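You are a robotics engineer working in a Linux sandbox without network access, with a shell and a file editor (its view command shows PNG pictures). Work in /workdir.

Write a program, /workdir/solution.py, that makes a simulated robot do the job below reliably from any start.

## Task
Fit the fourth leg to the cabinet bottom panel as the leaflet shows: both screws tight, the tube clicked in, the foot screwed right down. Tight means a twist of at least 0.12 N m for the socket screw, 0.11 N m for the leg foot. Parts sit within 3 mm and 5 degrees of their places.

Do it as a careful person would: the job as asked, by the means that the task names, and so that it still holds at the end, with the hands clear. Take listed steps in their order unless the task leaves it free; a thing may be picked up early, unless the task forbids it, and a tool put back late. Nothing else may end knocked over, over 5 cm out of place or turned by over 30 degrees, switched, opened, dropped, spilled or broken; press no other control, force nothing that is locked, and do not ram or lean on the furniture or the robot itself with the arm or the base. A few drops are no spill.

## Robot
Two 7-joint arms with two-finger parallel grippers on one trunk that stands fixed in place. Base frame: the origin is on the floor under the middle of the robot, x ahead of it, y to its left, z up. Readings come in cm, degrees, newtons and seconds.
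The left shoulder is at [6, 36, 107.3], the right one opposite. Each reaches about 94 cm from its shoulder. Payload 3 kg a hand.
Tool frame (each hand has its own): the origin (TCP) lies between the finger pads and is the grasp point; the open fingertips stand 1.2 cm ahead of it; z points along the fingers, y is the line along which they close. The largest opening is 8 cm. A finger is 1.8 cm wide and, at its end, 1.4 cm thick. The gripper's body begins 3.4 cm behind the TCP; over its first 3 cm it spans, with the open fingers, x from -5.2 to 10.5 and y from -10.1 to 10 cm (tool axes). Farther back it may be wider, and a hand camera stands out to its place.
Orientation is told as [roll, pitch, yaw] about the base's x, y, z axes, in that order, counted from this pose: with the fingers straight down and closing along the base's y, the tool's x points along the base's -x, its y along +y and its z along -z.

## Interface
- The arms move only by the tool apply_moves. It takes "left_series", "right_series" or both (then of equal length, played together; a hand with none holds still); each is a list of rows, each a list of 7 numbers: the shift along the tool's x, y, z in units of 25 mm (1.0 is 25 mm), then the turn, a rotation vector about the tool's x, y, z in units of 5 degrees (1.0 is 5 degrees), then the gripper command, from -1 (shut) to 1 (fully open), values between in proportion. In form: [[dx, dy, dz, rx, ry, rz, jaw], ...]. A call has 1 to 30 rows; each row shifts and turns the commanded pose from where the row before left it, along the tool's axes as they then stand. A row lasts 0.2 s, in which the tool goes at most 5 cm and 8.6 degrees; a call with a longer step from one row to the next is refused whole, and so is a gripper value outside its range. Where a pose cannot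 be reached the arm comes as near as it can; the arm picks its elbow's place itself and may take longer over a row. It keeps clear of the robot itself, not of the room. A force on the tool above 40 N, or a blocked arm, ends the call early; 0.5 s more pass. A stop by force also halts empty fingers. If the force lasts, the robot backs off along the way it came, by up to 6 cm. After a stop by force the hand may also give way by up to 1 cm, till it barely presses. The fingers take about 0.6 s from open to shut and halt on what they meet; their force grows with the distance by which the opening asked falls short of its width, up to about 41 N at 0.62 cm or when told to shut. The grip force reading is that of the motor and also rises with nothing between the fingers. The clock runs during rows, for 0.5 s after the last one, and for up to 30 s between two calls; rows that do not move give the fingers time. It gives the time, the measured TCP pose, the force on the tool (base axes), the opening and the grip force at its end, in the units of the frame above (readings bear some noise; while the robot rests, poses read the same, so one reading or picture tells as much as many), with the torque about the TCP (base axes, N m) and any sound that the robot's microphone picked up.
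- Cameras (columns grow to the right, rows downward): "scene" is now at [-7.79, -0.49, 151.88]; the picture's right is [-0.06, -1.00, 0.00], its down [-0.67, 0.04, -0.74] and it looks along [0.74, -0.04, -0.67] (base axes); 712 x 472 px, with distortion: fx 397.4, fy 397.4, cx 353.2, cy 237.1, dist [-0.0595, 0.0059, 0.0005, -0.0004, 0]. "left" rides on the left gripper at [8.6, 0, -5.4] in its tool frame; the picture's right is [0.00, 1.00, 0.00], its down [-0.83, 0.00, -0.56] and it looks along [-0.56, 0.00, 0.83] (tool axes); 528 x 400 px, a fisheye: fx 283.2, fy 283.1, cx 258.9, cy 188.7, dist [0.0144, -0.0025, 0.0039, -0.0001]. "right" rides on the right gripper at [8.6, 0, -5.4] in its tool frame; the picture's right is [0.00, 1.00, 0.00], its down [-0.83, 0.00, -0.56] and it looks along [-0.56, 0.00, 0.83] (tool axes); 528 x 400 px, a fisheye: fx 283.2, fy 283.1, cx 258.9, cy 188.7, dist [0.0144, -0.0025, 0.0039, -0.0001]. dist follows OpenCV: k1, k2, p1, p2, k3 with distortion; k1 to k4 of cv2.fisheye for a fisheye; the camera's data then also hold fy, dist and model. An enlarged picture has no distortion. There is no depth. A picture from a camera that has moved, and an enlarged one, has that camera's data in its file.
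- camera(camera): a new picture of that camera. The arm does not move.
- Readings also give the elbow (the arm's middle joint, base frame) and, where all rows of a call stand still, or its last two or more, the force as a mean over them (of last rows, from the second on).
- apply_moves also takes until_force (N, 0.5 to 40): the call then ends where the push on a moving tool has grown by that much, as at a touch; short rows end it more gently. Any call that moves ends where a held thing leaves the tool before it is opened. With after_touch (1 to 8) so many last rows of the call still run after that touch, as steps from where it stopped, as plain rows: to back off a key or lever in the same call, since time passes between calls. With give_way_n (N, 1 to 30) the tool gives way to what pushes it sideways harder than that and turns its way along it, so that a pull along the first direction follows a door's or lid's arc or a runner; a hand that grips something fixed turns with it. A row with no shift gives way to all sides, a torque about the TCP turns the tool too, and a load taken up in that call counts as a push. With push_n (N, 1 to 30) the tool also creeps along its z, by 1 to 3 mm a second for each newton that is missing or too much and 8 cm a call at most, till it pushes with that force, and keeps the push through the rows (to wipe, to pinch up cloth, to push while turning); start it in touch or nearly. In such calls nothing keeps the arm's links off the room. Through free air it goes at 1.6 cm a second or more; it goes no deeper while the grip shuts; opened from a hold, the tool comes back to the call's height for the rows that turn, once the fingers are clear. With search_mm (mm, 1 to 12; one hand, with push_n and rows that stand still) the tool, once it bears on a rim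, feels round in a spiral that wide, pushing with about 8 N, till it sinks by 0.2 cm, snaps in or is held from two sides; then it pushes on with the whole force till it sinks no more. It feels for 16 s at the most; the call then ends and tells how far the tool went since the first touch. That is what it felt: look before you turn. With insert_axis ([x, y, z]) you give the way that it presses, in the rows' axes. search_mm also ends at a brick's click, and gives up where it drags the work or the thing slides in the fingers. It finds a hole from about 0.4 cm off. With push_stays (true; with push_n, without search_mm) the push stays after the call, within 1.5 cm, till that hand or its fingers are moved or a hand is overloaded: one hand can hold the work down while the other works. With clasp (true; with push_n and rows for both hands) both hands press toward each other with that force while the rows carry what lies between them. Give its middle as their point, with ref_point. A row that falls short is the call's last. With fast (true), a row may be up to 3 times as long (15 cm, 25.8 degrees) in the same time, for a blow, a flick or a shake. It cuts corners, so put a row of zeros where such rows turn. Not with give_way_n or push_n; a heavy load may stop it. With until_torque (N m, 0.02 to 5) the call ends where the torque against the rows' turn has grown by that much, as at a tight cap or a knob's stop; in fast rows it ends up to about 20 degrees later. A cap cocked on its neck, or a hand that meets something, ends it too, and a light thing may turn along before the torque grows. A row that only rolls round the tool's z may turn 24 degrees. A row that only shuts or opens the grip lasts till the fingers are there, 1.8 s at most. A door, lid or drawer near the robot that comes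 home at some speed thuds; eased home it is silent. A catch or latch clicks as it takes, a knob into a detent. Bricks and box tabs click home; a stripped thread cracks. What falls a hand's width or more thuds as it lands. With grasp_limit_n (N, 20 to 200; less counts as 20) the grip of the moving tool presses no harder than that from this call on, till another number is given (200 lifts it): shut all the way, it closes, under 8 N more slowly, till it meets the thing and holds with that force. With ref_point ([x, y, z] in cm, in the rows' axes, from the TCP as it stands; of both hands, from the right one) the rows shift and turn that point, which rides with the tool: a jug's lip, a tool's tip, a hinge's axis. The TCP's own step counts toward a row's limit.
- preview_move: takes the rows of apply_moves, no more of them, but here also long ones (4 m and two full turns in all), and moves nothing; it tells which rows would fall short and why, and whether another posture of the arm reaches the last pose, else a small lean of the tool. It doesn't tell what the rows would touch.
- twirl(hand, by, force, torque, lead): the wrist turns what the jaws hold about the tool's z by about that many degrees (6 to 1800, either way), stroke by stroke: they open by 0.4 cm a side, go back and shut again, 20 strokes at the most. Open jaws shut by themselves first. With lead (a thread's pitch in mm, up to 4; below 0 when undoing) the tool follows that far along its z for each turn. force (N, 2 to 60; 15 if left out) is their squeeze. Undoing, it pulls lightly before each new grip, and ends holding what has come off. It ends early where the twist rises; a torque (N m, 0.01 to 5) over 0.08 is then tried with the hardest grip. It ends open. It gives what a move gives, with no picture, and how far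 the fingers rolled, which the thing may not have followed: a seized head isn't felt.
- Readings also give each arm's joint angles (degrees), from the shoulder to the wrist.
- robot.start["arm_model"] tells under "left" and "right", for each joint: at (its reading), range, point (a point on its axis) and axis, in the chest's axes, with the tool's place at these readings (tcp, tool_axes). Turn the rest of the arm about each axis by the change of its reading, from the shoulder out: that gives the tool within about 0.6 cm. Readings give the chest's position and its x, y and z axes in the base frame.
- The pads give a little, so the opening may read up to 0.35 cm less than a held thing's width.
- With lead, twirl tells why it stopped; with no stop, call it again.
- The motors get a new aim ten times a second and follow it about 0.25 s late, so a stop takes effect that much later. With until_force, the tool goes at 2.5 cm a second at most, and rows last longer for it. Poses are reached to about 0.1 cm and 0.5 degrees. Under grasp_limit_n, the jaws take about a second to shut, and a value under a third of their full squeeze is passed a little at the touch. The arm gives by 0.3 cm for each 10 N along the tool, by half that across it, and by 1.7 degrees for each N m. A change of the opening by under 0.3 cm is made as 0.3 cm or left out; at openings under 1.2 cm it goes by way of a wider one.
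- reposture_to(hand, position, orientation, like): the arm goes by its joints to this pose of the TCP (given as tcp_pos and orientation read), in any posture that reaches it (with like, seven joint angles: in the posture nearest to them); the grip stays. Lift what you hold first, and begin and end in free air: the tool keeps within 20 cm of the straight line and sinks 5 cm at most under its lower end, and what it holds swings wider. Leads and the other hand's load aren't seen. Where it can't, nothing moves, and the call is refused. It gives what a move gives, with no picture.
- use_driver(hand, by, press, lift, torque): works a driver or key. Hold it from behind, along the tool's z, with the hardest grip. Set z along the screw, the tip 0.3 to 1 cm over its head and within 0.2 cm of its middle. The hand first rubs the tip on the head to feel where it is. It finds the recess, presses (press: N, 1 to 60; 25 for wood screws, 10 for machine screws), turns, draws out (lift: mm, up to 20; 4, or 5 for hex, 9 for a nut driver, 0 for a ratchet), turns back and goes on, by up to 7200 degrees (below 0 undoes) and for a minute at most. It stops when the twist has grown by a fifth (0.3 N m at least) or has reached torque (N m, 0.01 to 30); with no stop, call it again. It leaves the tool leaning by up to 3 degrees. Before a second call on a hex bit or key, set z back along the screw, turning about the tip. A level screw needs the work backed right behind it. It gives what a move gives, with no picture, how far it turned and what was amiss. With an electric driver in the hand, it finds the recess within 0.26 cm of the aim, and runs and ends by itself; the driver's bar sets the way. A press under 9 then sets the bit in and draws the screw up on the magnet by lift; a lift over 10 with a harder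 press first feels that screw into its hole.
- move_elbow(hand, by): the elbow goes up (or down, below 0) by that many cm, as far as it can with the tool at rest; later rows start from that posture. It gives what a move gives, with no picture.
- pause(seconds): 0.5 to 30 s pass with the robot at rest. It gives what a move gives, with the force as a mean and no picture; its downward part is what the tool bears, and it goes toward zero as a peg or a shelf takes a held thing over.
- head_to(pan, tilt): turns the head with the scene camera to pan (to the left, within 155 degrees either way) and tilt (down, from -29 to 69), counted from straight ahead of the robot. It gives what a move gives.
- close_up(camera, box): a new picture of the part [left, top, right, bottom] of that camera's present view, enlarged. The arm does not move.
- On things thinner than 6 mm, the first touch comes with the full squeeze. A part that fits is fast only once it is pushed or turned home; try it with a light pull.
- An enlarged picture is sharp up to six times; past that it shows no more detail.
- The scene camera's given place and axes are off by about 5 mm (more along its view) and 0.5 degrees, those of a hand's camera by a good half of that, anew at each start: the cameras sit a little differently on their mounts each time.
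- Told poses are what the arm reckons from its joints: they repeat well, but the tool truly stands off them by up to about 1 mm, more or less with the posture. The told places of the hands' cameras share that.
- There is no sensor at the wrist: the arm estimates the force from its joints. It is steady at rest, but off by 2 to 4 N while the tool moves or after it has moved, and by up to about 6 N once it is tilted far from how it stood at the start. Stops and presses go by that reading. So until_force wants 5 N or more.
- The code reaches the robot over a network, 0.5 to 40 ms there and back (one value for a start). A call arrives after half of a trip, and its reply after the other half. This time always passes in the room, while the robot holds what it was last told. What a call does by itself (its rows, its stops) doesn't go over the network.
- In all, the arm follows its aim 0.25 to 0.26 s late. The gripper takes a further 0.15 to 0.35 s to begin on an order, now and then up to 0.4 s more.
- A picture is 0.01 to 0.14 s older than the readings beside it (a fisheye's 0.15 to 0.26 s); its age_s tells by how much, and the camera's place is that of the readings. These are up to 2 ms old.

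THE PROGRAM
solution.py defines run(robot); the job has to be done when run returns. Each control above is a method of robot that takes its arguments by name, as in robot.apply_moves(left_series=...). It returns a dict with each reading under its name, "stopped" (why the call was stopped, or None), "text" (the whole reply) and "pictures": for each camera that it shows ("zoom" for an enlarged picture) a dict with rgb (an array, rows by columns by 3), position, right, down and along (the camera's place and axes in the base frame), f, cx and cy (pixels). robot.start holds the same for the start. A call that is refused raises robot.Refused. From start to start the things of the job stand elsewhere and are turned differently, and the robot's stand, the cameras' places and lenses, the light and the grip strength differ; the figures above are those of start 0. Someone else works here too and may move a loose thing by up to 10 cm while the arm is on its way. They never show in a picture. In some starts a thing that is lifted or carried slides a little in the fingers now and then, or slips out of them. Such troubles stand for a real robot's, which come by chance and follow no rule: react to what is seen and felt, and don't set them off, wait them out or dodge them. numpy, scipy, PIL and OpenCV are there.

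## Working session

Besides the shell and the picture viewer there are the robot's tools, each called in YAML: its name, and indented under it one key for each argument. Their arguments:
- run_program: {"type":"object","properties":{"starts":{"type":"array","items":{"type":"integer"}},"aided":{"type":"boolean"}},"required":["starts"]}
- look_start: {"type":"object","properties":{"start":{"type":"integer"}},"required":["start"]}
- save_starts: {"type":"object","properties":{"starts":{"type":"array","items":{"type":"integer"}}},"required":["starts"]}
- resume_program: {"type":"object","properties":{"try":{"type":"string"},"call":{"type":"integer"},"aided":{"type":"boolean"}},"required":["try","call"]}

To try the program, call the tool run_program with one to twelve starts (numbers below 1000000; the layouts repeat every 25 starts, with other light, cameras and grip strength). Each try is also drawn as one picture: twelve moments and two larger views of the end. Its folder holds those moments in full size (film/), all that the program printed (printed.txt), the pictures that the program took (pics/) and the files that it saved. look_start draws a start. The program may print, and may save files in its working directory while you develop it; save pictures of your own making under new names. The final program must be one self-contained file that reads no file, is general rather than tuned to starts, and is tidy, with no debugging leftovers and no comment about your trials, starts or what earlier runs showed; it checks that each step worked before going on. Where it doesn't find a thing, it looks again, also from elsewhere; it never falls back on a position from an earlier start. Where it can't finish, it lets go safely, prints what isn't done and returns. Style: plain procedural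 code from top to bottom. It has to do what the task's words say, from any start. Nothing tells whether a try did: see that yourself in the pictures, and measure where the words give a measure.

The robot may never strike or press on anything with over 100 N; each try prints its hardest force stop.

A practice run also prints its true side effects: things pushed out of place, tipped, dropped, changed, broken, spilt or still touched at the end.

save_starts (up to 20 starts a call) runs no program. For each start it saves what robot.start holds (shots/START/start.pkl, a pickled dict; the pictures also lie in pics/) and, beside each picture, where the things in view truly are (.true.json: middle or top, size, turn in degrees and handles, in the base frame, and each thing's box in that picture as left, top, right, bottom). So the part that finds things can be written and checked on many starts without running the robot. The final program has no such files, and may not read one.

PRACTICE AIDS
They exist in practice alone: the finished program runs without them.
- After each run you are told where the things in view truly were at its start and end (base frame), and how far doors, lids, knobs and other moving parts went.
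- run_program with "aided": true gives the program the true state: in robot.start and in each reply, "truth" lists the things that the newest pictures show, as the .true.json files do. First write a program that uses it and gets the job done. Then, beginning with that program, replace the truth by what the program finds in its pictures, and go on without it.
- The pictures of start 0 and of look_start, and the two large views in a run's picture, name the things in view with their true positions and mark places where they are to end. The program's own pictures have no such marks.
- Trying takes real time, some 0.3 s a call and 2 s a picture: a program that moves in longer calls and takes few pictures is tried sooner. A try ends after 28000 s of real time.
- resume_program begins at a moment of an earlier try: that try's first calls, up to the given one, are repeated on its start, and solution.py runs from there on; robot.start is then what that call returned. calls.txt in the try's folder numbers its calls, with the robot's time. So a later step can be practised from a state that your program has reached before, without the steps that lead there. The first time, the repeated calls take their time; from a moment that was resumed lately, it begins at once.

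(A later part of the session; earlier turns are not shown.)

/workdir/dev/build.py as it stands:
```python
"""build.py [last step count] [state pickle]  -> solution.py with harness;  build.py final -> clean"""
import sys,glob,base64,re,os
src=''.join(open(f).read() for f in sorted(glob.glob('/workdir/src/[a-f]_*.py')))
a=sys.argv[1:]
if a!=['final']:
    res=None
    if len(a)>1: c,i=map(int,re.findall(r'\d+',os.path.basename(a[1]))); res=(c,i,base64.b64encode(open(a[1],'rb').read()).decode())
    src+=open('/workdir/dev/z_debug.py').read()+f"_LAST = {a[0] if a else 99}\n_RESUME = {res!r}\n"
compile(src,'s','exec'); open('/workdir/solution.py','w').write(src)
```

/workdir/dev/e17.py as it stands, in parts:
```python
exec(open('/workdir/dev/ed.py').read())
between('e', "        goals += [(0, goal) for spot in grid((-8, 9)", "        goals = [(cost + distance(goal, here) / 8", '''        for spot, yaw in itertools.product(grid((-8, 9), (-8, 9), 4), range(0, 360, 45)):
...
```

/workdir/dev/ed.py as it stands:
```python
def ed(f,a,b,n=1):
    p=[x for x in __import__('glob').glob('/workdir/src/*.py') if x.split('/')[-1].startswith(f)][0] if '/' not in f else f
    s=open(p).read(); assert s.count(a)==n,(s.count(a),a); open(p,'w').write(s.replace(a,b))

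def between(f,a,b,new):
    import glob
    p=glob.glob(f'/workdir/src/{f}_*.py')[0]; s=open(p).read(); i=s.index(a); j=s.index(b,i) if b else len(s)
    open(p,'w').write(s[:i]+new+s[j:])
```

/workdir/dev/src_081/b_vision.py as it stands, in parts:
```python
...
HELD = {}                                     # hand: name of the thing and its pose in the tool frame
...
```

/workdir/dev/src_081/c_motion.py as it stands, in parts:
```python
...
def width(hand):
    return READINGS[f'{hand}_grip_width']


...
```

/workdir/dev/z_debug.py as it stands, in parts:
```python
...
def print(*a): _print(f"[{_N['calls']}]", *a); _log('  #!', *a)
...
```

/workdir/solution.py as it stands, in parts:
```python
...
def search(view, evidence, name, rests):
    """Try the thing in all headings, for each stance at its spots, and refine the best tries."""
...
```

View /workdir/my/a.png

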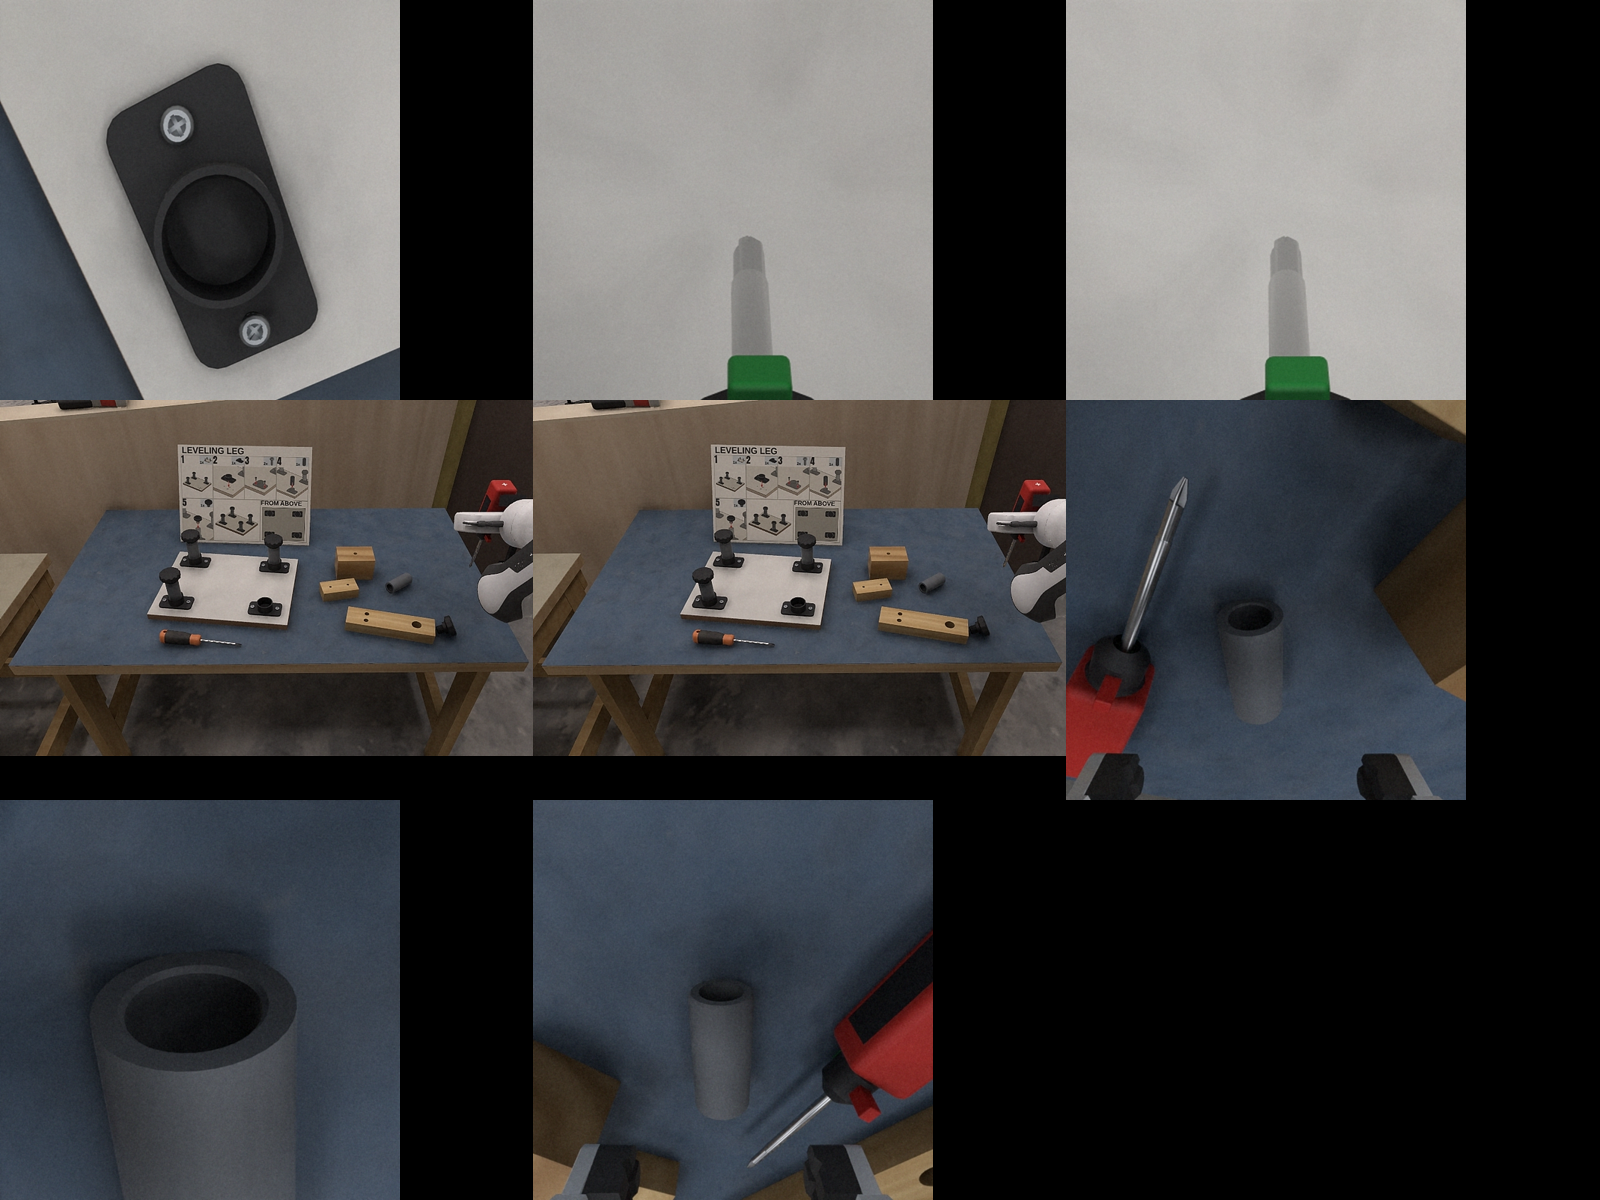

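```bash
cd /workdir && sed -n 1,27p src/c_motion.py; grep -n "^def lose" -A125 src/c_motion.py | cut -d- -f2- | head -220; cat dev/z_debug.py
```

```text
# ---------------------------------------------------------------- moving

class Trouble(Exception):
    """A step did not go as it should."""


class Slip(Trouble):
    """The load has left the hand."""


class BlockEmpty(Trouble):
    """No screw stands in the screw block."""


DOWN = turn(Y, 180)                           # the tool with its fingers straight down
SIDE = {'left': 1, 'right': -1}
OTHER = {'left': 'right', 'right': 'left'}
SHOULDER = {hand: np.array([6, 36 * side, 107.3]) for hand, side in SIDE.items()}
FINGERTIP = 1.25                              # how far the fingertips stand ahead of the tool's origin
REACH = 71.0                                  # from the shoulder to the wrist, with the elbow still bent
HAND_BODY = [slab('any', 4.2, 20.4, -7, -3.4), slab('any', 6.4, 20.4, -11, -7), rod('any', 9.6, -24, -11),
             slab('any', 2.3, 3.6, -8, -4.5, x=-4.15), slab('any', 7.6, 3.2, -8.2, -4.9, x=7.4)]
READINGS = {}                                 # the robot and its latest readings
OPENING = {'left': 8.0, 'right': 8.0}         # the openings last asked for
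CATCH = []                                    # what has been heard of the tube: a snap as it goes in, a pop as it comes out


188:def lose(hand):
    """Note that the load has left the hand. Gives its name."""
    name, in_hand = HELD.pop(hand)
    LET_GO[name].append(middle(SHAPES[name], tool(hand) @ in_hand))
    return name


def follow(hand, rows, **options):
    """Play the rows. Gives the last reply; a stop that was not asked for is trouble."""
    for first in range(0, len(rows), 30):
        reply = command('apply_moves', **{f'{hand}_series': rows[first:first + 30]}, **options)
        stop = reply['stopped'] or ''
        if 'left the tool' in stop and hand in HELD:
            raise Slip(f'the {lose(hand)} slipped out of the {hand} hand')
        if stop and not options:
            raise Trouble(stop)
        if stop:
            break
    return reply


def move(hand, goal, step=3.0, **options):
    """Go straight to the goal. Gives True if the move was ended by a touch."""
    start = tool(hand)
    way, rotation = goal[:3, 3] - start[:3, 3], turn_vector(goal @ inv(start))
    count = int(max(norm(way) / step, norm(rotation) / 8)) + 1
    poses = [shift(*way * share) @ about(start[:3, 3], turn(rotation, share)) @ start
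             for share in np.linspace(0, 1, count + 1)[1:]]
    return bool(follow(hand, rows_along(hand, poses), **options)['stopped'])


def settle(hand, goal):
    """Go to the goal, and correct what the arm's readings show to be left."""
    for _ in range(3):
        move(hand, goal)
        if distance(tool(hand), goal) < 0.1 and turn_between(tool(hand), goal) < 0.6:
            return
    if distance(tool(hand), goal) > 0.3:
        raise Trouble(f'the {hand} hand does not reach its aim')


def touch_down(hand, depth):
    """Lower the tool by that depth at the most, till it touches. Gives its pose there."""
    goal = shift(z=-depth) @ tool(hand)
    for step in (0.3, 0.1):
        move(hand, goal, step=step, until_force=9)
    return tool(hand)


def set_opening(hand, opening, **options):
    OPENING[hand] = opening
    return follow(hand, [[0, 0, 0, 0, 0, 0, opening / 4 - 1]], **options)


def route(hand, goal, rises, aside):
    """Poses on a way to the goal that stays within reach. Over its two ends it rises by the given heights, at first aslant."""
    start, end = present_posture(hand), posture(hand, goal)[0]
    corners = [start, start + np.r_[aside, rises[0], 0, 0, 0], end + np.r_[0, 0, rises[1], 0, 0, 0], end]
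    limit = max(REACH, stretch(hand, tool(hand)))
    poses = []
    for first, last in zip(corners, corners[1:]):
        way = last - first
        count = int(np.ceil(max(norm(way[:3]) / 4.2, norm(way[3:]) / 8)))
        for values in np.linspace(first, last, count + 1)[1:]:
            pose = posture_pose(values)
            inward = unit((SHOULDER[hand] - values[:3]) * [1, 1, 0])
            poses.append(shift(*inward * 1.1 * max(stretch(hand, pose) - limit, 0)) @ pose)
    return poses or [goal]


def within_reach(hand, poses):
    every = len(poses) // 28 + 1
    chosen = poses[every - 1:-2:every] + poses[-2:]
    reply = command('preview_move', **{f'{hand}_series': rows_along(hand, chosen)})
    return f'{hand} hand would fall short' not in reply


def travel(hand, goal, then=()):
    """Go to the goal over or past everything, if the arm can go on from there to the further poses.

    Gives False, without having moved, if there is no such way.
    """
    opening, load = max(OPENING[hand], width(hand)), HELD.get(hand)
    other = OTHER[hand]
    blocking = [(fingers(width(other)) + HAND_BODY, tool(other))]
    if other in HELD:
        blocking.append((SHAPES[HELD[other][0]], tool(other) @ HELD[other][1]))

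    def free(pose):
        points = apply(pose, hand_skin(round(opening, 1)))
        return min([clearance(pose, opening, load)]
                   + [gaps(points, *thing).min() for thing in blocking if distance(pose, tool(other)) < 45])

    def clear(pose, margin):
        near_ends = [least - 0.3 + 0.15 * norm((pose - end)[:2, 3]) for end, least in ends]
        return free(pose) > min(margin, *near_ends)

    ends = [(pose, free(pose)) for pose in (tool(hand), goal)]
    # A load is kept as low as may be, in case it falls.
    heights = np.array([end[2, 3] for end, _ in ends])
    sloping = [(lift, lift) for lift in ((0, 2, 4) if load else (0,))]
    level = [heights.max() + lift - heights for lift in (0, 3, 6, 10, 14, 19, 25)]
    ways = list(itertools.product((2.0, 0.7), sloping + level, [(0, 0)]))
    ways += [(0.7, level[4], aside) for aside in ((-5, 0), (5, 0), (0, -5), (0, 5))]
    previews = 0
    for margin, rises, aside in ways:
        poses = route(hand, goal, rises, aside)
        # At its ends the hand may be close about something, so the way is checked more finely there.
        by_ends = [shift(*(next_pose - end)[:3, 3] * share) @ end for share in (0.25, 0.6)
                   for (end, _), next_pose in zip(ends, (poses[0], poses[-2:][0]))]
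        if previews < 2 and all(clear(pose, margin) for pose in by_ends + poses):
            previews += 1
            if within_reach(hand, poses + list(then)):
                follow(hand, rows_along(hand, poses))
                if distance(tool(hand), goal) > 1 or turn_between(tool(hand), goal) > 3:
                    move(hand, goal)
                return True
    return False


def go(hand, goal):
    if not travel(hand, goal):
        raise Trouble(f'the {hand} hand finds no way')


def reposture(hand, pose, like):


# ======== development harness
import pickle, traceback, base64, time
np.set_printoptions(precision=2, suppress=True, linewidth=220)
_N = {'calls': 0, 'truth': [], 'replies': []}
_KEYS = 'PLACES HELD HOMES DONE EDGES FAULTS MOUNTS LENSES OPENING DRAWN FOOT CATCH LET_GO'.split()
_NAMES = {'panel': 'cabinet bottom panel', 'driver': 'electric cross screwdriver', 'tool block': 'tool block', 'parts block': 'leg parts block',
          'screw block': 'screw block', 'screwdriver': 'cross screwdriver', 'socket': 'leg socket', 'foot': 'leg foot', 'tube': 'leg tube', 'screw': 'socket screw'}
def _log(*a):
    with open('log.txt', 'a') as f: f.write(' '.join(map(str, a)) + '\n')
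def _state():
    s = {k: globals()[k] for k in _KEYS}
    s['LENSES'] = {c: {k: (v.shape if k == 'rgb' else v) for k, v in l.items()} for c, l in LENSES.items()}
    s['panel'] = SHAPES['panel'][14:]; s['READINGS'] = {k: v for k, v in READINGS.items() if k.startswith(('left_', 'right_', 'time'))}
    return pickle.dumps(s)
def _restore(b):
    s = pickle.loads(b)
    for k in _KEYS:
        o = globals()[k]; o.clear(); o.extend(s.get(k, [])) if isinstance(o, list) else o.update(s.get(k, {}))
    for n in SHAPES: LET_GO.setdefault(n, [])
    if 'FOOT' not in s: FOOT.update(turn=sum(s.get('FOOT_TURNS', [])), doubt=0.0); CATCH.extend(['snap'] * ('tube' in DONE) + _CATCH)
    if isinstance(s.get('FALLEN'), list): LET_GO['screw'] = s['FALLEN']
    for l in LENSES.values(): l['rgb'] = np.zeros(l['rgb'], np.uint8)
    SHAPES['panel'] = (SHAPES['panel'][:14] + leg(*SEAT[:3, 3]))[:s['panel']] if isinstance(s['panel'], int) else SHAPES['panel'][:14] + s['panel']; READINGS.update(s['READINGS'])
def _err(name, pose):
    ts = [t for t in _N['truth'] if t['name'] == _NAMES.get(name)]
    if not ts: return ''
    c = apply(pose, [0, 0, .85]) if name == 'socket' else middle(SHAPES[name], pose)
    t = min(ts, key=lambda t: norm(c - t['centre']))
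    return f"{name} err {c - t['centre']} tilt {angle_between(pose[:3, 2], Z):.1f}/{t.get('tilt')} yaw {wrap(heading(pose[:3, 0]) - t.get('yaw', 0), 180):.1f}"
_command = command
_CATCH = []; _SKIP = []; _DROPS = {}; _RNG = []; _PLAN = {}; _DROP_P = [1.0]; _DROP_ROWS = [22]
def _inject(k):
    h = 'left' if 'left_series' in k else 'right'
    rows = k[h + '_series']
    if not _RNG: _RNG.append(np.random.default_rng(int(abs(LENSES['scene']['f']) * 1000) + _N['calls']))
    for x in SIDE:
        if x not in HELD: _PLAN.pop(x, None)
    if h not in HELD or len(k) > 1 or not _DROPS.get(HELD[h][0]) or OTHER[h] in HELD: return None
    if h not in _PLAN: _PLAN[h] = _RNG[0].integers(1, _DROP_ROWS[0] if h == 'left' and HELD[h][0] in GRIP_HEIGHT else 16) if _RNG[0].random() < _DROP_P[0] else 1e9
    if len(rows) < 3 or _PLAN[h] >= len(rows): _PLAN[h] -= len(rows); return None
    n = int(max(_PLAN.pop(h), 0)); _DROPS[HELD[h][0]] -= 1
    jaw = min(width(h) + 0.6, 8) / 4 - 1
    still = [0, 0, 0, 0, 0, 0]
    rows = rows[:max(n - 1, 0)] + [r[:6] + [jaw] for r in (rows + [still] * 3)[max(n - 1, 0):n + 3]] + [still + [jaw], still + [-1]]
    return {h + '_series': rows[-30:]}
def command(name, **k):
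    k2 = _inject(k) if name == 'apply_moves' else None
    r = _command(name, **(k2 or k)); _N['calls'] += 1
    if k2: r['stopped'] = 'INJECTED: the held thing left the tool'
    if 'truth' in r and r.get('pictures'): _N['truth'] = r['truth']
    _N['replies'].append((_N['calls'], name, k, {a: ({c: {x: y for x, y in p.items() if x != 'rgb'} for c, p in b.items()} if a == 'pictures' else b) for a, b in r.items() if a != 'text'}, _state() if name == 'close_up' else None))
    fr = '>'.join(f.name for f in traceback.extract_stack()[:-1] if f.name in globals() and f.name not in ('run', 'attempt', 'follow', '_run') and f.name[0] != '_')
    h = k.get('hand') or ('left' if 'left_series' in k else 'right' if 'right_series' in k else None)
    if name != 'pause' and (name != 'preview_move' or len(r) > 4 and any('short' in x for x in r)):
        s = f"{_N['calls']} t{READINGS['time_s']:.0f} {fr} {name if name != 'apply_moves' else ''}"
        if h and name != 'preview_move': s += f" {h[0].upper()} {np.array(READINGS[h + '_tcp_pos'])} {np.round(READINGS[h + '_orientation']).astype(int)} F{np.round(READINGS[h + '_force']).astype(int)} w{width(h)} j{np.round(READINGS[h + '_joint angles'])[[2, 4, 5, 6]].astype(int)}"
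        s += ''.join(f" |{x}: {str(r[x])[:110]}" for x in r if (x in ('heard', 'turned', 'fingers rolled') or 'reach' in x or 'short' in x or 'went' in x or x == 'stopped') and r[x])
        _log(s)
    return r
def _watch(fn, after):
    f = globals()[fn]
    def _w(*a, **k):
        r = f(*a, **k); after(r, *a, **k); return r
    globals()[fn] = _w
_watch('notice', lambda r, *a: [_log('  # seen', _err(n, PLACES[n])) for n in r[0]])
_watch('sight_screw', lambda r, *a: _log('  # screw', _err('screw', PLACES['screw'])))
_watch('spot_screw', lambda r, *a: _log('  # spot', r[1] and '%.2f %s %.0f %s' % (r[1], r[0][:3, 3], heading(r[0][:3, 2]), _err('screw', r[0])), [(t['centre'], t['tilt']) for t in _N['truth'] if t['name'] == 'socket screw']))
_watch('survey', lambda r: [_log('  # after', _err(n, PLACES[n]) if n in PLACES else n + ' unknown', [(t['centre'], t.get('tilt')) for t in _N['truth'] if t['name'] == _NAMES[n]]) for n in loose(THINGS) if LET_GO[n] and TROUBLES and n in TROUBLES[-1].split()])
_watch('feel_screw', lambda r, *a: _log('  # felt', r))
_watch('find_tip', lambda r, *a: _log('  # tip contrast %.3f' % r[1], [r[0] - t['pivot'] for t in _N['truth'] if t['name'].endswith('screwdriver shaft')]))
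_watch('fit_tube_end', lambda r, *a: _log('  # tube end %.3f' % r))
_watch('twist_foot', lambda r, p, a: _log('  # twist %.1f %.3f %.1f' % (a, r, FOOT['turn'])))
_watch('feel_foot', lambda r: _log('  # shown %.0f count %.0f' % (r, FOOT['turn'])))
_watch('feel_length', lambda r: _log('  # length', HELD['left'][1][:3, 3]))
_watch('fit_outline', lambda r, *a: _log('  # outline share %.2f' % r[1]))
_watch('sight_holes', lambda r: _log('  # seat', seat()[:3, 3], '%.2f' % heading(seat()[:3, 0])))
_watch('sight_seat', lambda r, *a: _log('  # seat', seat()[:3, 3], '%.2f' % heading(seat()[:3, 0]), _err('socket', seat()) if 'socket' in DONE else ''))
_watch('measure_load', lambda r: _log('  # load', HELD['left'][1][:3, 3], HELD['left'][1][:3, 2], _err(HELD['left'][0], tool('left') @ HELD['left'][1])))
_watch('calibrate_hand_camera', lambda r: _log('  # fault', FAULTS['left'][:3, 3], turn_vector(FAULTS['left']), seat()[:3, 3]))
STEPS[2] = STEPS[2][0], calibrate_hand_camera, True
_print = print
def print(*a): _print(f"[{_N['calls']}]", *a); _log('  #!', *a)
_attempt = attempt
def attempt(step):
    names = [n for n, s, _ in STEPS if s is step]
    if names:
        _log('#STEP', names[0], 'call', _N['calls']); open(f"state_{_N['calls']}_{_ALL.index(names[0])}.pkl", 'wb').write(_state())
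    return _attempt(step)
_ALL = [n for n, *_ in STEPS]
_run = run
def run(robot):
    global start
    if _RESUME:
        _N['calls'] = _RESUME[0]
        def start(robot): _restore(base64.b64decode(_RESUME[2])); READINGS['robot'] = robot
    STEPS[:] = [s for i, s in enumerate(STEPS) if (_RESUME[1] if _RESUME else 0) <= i < _LAST and i not in _SKIP]
    try: _run(robot)
    except Exception: print(traceback.format_exc()[-900:])
    pickle.dump(_N['replies'], open('replies.pkl', 'wb'))
```

```bash
cd /workdir && python3 - <<'E'
exec(open('/workdir/dev/ed.py').read())
ed('c', """        if 'left the tool' in stop and hand in HELD:
""", """        if hand in HELD and ('left the tool' in stop or width(hand) < 0.2):
""")
ed('c', '''"""Play the rows. Gives the last reply; a stop that was not asked for is trouble."""''', '''"""Play the rows. Gives the last reply; a lost load, or a stop that was not asked for, is trouble."""''')
E
python3 - <<'E'
from PIL import Image
import glob,os
os.chdir('/workdir')
fs=sorted(glob.glob('runs/081_start1039/pics/*_zoom.png'))
print([os.path.basename(f)[:3] for f in fs])
E
awk '$1+0>=520 && $1+0<=640' runs/081_start1039/calls.txt | grep -v preview | tr '\n' ';' | sed 's/apply_moves/m/g; s/ s / /g'; echo; awk '$1+0>=330 && $1+0<=440' runs/081_start1044/calls.txt | grep -v preview | tr '\n' ';' | sed 's/apply_moves/m/g; s/ s / /g'; ls runs/081_start1044/pics/*.png | xargs -n1 basename | cut -c1-3 | tr '\n' ' '
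```

```text
['008', '013', '017', '032', '036', '041', '046', '050', '055', '068', '072', '085', '093', '107', '127', '139', '143', '158', '162', '166', '179', '183', '197', '208', '213', '225', '229', '248', '252', '256', '260', '265', '269', '273', '280', '282', '288', '292', '297', '299', '303', '309', '311', '318', '322', '326', '331', '335', '339', '346', '353', '357', '361', '367', '372', '376', '380', '384', '388', '392', '397', '414', '418', '433', '437', '441', '445', '450', '454', '465', '469', '480', '491', '495', '510', '516', '529', '533', '549', '553', '583', '587', '595', '604', '612', '625', '647', '651', '655', '659', '663', '667', '671', '675', '680', '684', '688', '692', '696', '698', '702', '726', '730', '743', '747', '759', '763', '767', '785', '797', '801', '850', '862']
520 632.4 m;521 633.9 m;522 634.6 m;523 637.2 m;524 639.1 m;525 640.2 m;526 641.5 m;528 645.9 m;529 650.5 reposture_to;531 652.8 m;532 656.6 m;533 658.6 m;534 659.5 m;535 660.5 pause;536 660.5 close_up;538 662.3 m;539 663.3 pause;540 663.3 close_up;542 665.9 m;543 669.4 m;544 671.4 m;545 672.3 m;546 673.3 pause;547 673.4 close_up;549 674.8 m;550 675.5 m;551 698.7 use_driver;552 700.2 m;554 701.5 m;555 702.5 pause;556 702.5 close_up;558 705.0 m;559 708.5 m;560 710.4 m;561 712.1 m;562 713.1 pause;563 713.1 close_up;565 715.4 m;566 716.1 m;567 738.9 use_driver;568 740.4 m;570 742.5 m;571 746.1 m;572 747.9 m;573 748.8 m;574 749.8 pause;575 749.8 close_up;577 751.4 m;578 752.1 m;579 752.8 m;580 753.6 m;581 757.4 reposture_to;583 759.7 m;584 760.6 m;585 763.1 m;586 765.2 m;587 766.3 m;588 767.6 m;590 770.8 m;592 773.0 m;594 776.9 m;595 782.6 reposture_to;596 782.6 close_up;598 787.5 m;599 788.5 pause;600 788.5 close_up;602 792.5 m;603 793.6 pause;604 793.6 close_up;605 795.6 m;607 799.4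 m;608 799.4 close_up;610 804.3 m;611 805.3 pause;612 805.3 close_up;614 809.2 m;615 810.2 pause;616 810.2 close_up;617 812.2 m;619 816.0 m;620 816.0 close_up;622 820.2 m;623 821.2 pause;624 821.2 close_up;626 824.3 m;627 825.3 pause;628 825.4 close_up;629 827.4 m;631 831.1 m;632 831.1 close_up;634 835.3 m;635 836.3 pause;636 836.3 close_up;638 839.5 m;639 840.5 pause;640 840.5 close_up;
331 477.9 m;332 478.9 pause;333 478.9 close_up;335 481.8 m;336 482.8 pause;337 482.8 close_up;339 486.7 m;341 490.1 m;342 491.1 pause;343 491.1 close_up;345 493.3 m;346 494.3 pause;347 494.3 close_up;349 497.9 m;350 498.9 pause;351 498.9 close_up;352 500.8 m;354 502.8 m;355 502.8 close_up;356 503.2 close_up;358 507.0 m;359 508.0 pause;360 508.0 close_up;362 511.1 m;363 512.1 pause;364 512.2 close_up;366 516.1 m;368 519.3 m;369 520.3 pause;370 520.3 close_up;372 522.5 m;373 523.5 pause;374 523.5 close_up;376 527.0 m;377 528.1 pause;378 528.1 close_up;379 530.0 m;381 532.0 m;382 534.5 reposture_to;383 534.5 close_up;385 538.3 m;386 539.3 pause;387 539.3 close_up;389 543.1 m;390 544.1 pause;391 544.1 close_up;393 548.7 m;394 550.1 reposture_to;396 553.3 m;397 554.3 pause;398 554.4 close_up;400 556.5 m;401 557.5 pause;402 557.6 close_up;404 589.9 m;406 595.4 m;407 596.5 pause;408 596.5 close_up;409 599.1 m;411 603.9 m;412 603.9 close_up;413 604.2 close_up;415 607.9 m;416 608.9 pause;417 608.9 close_up;419 612.2 m;420 613.2 pause;421 613.2 close_up;423 617.4 m;425 620.5 m;426 621.6 pause;427 621.6 close_up;429 623.8 m;430 624.8 pause;431 624.8 close_up;433 657.2 m;435 661.9 m;436 663.0 pause;437 663.0 close_up;438 665.0 m;440 669.8 m;000 000 000 002 007 013 018 035 050 054 059 064 068 073 085 089 105 126 139 143 159 164 168 180 185 199 207 224 228 259 263 271 282 289 304 335 337 342 368 369 373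 378 384 388 392 396 397 402 406 412 416 420 426 430 434 441 445 452 456 457 461 465 472 476 483 488 489 493 497 504 508 512 516 527 531 
```

```bash
cd /workdir && python3 - <<'E'
from PIL import Image
S=Image.new('RGB',(1600,1100))
for k,(r,n) in enumerate([(1039,647),(1039,651),(1039,655),(1044,342),(1044,368),(1044,369)]):
    i=Image.open(f'runs/081_start{r}/pics/{n}_zoom.png'); i.thumbnail((533,550)); S.paste(i,((k%3)*533,(k//3)*550))
S.save('my/a.png')
E
awk '$1+0>=296 && $1+0<=335' runs/081_start1044/calls.txt | grep -v preview | tr '\n' ';' | sed 's/apply_moves/m/g; s/ s / /g'
```

```text
296 427.3 pause;297 427.3 close_up;298 428.6 pause;299 428.6 close_up;301 430.9 m;302 431.9 pause;303 431.9 close_up;305 433.0 m;306 434.1 m;307 436.1 m;308 437.7 m;309 438.8 m;311 442.5 m;312 443.2 m;314 447.8 m;315 448.6 m;316 451.1 m;317 452.7 m;318 453.8 m;319 455.1 m;321 459.1 m;322 464.7 reposture_to;324 469.2 m;325 471.0 m;327 473.7 m;328 473.7 close_up;329 474.1 close_up;331 477.9 m;332 478.9 pause;333 478.9 close_up;335 481.8 m;
```

View /workdir/my/a.png

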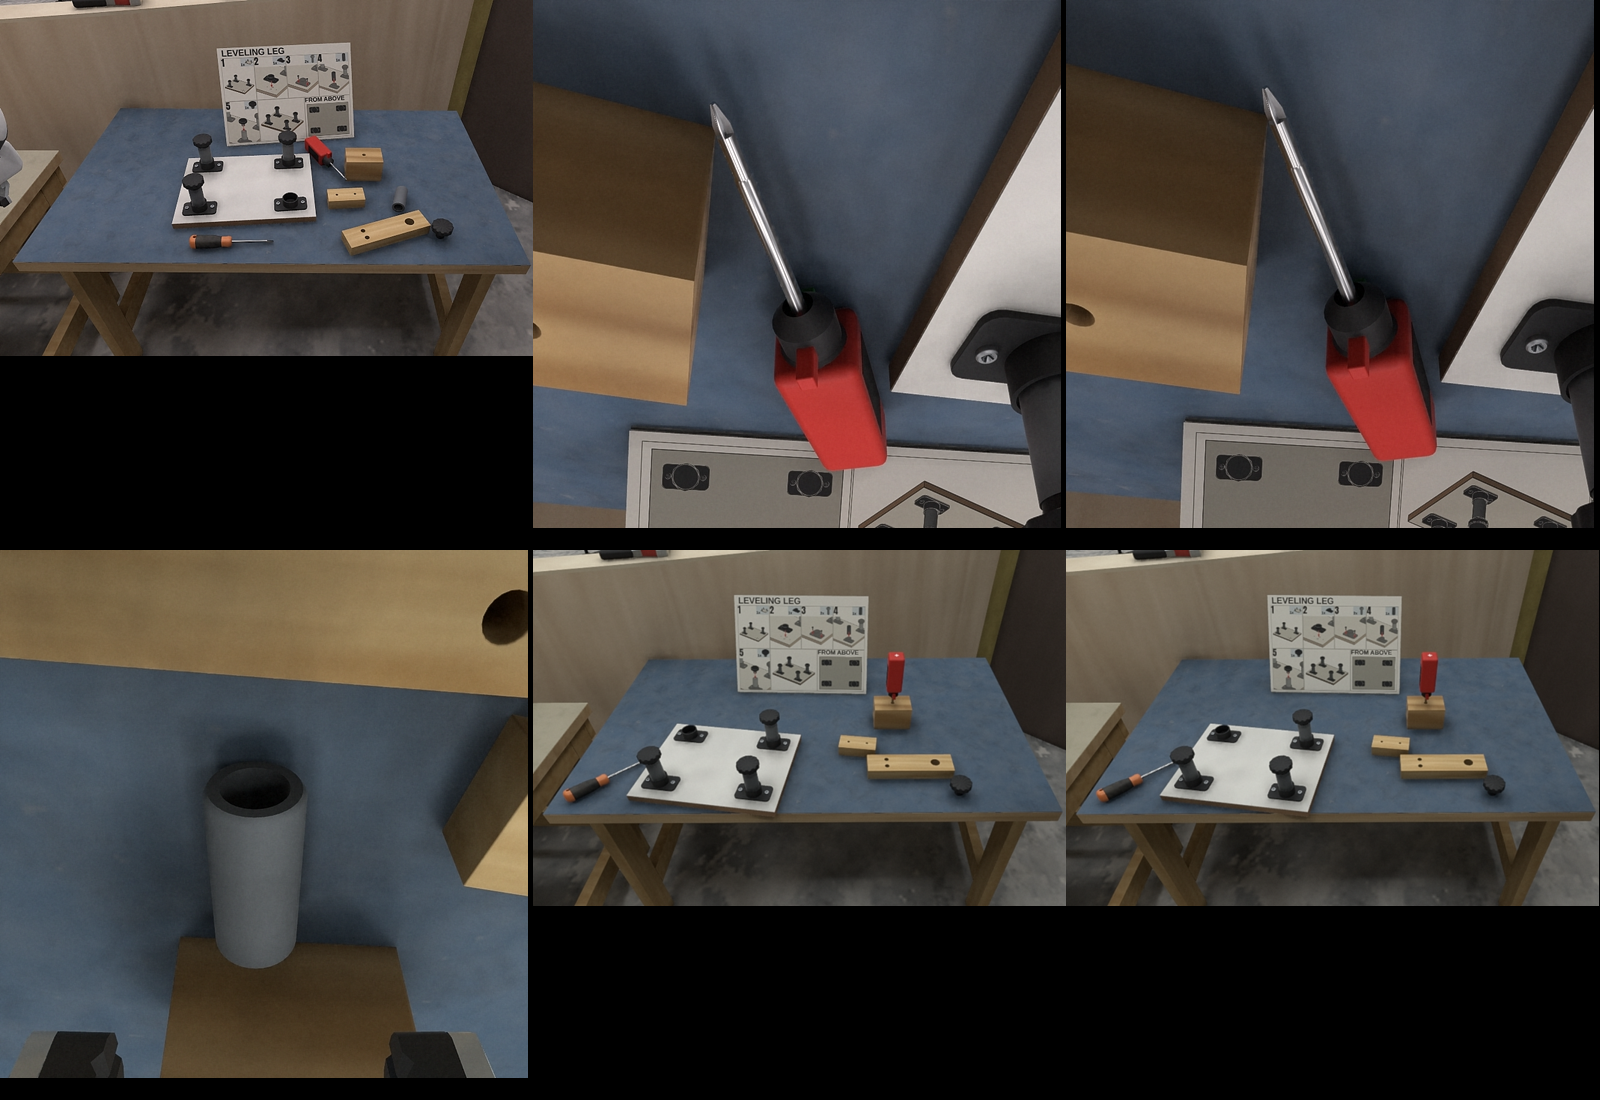

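```bash
cd /workdir && python3 - <<'E'
import glob,re,collections
c=collections.defaultdict(list)
for f in glob.glob('runs/0[67][0-9]_start*/log.txt')+glob.glob('runs/080_start*/log.txt'):
    for l in open(f):
        m=re.search(r' w([0-9.]+) j',l)
        if m and float(m.group(1))<0.56 and re.search(r'lift_off|go_over|set_down>move|show_load|lower_into|sight_seat|sight_stand',l) and 'park' not in l and 'left the tool' not in l:
            c[(round(float(m.group(1)),1))].append((f[5:-8],l.split()[0],l.split()[2][-60:]))
for k in sorted(c): print(k,len(c[k]),c[k][:3], len({x[0] for x in c[k]}))
E
python3 dev/build.py final && diff dev/final_081.py solution.py
```

```text
0.0 3 [('075_start251', '105', 'set_screws>screw_stands>sight_seat>go_to_any>travel'), ('075_start251', '250', 'set_screws>screw_stands>sight_seat>go_to_any>travel'), ('075_start251', '320', 'set_screws>screw_stands>sight_seat>go_to_any>travel')] 1
0.3 4 [('080_start264', '235', 'ews>put_screw>stand_fallen_screw>lay_out>carry>set_down>move'), ('080_start271', '107', 'rew>stand_fallen_screw>lay_out>carry>lift>take>lift_off>move'), ('080_start271', '109', 'rew>stand_fallen_screw>lay_out>carry>set_down>go_over>travel')] 2
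0.4 11 [('068_start225', '325', '_screws>stand_fallen_screw>tip_over_screw>take>lift_off>move'), ('068_start225', '333', 'recover>empty_hands>set_down>go_over>travel'), ('068_start225', '334', 'recover>empty_hands>set_down>move')] 4
909c909
<     """Play the rows. Gives the last reply; a stop that was not asked for is trouble."""
---
>     """Play the rows. Gives the last reply; a lost load, or a stop that was not asked for, is trouble."""
913c913
<         if 'left the tool' in stop and hand in HELD:
---
>         if hand in HELD and ('left the tool' in stop or width(hand) < 0.2):
```

```bash
cd /workdir && cp solution.py dev/final_082.py && rm -rf dev/src_082 && cp -r src dev/src_082 && echo saved
```

```text
saved
```

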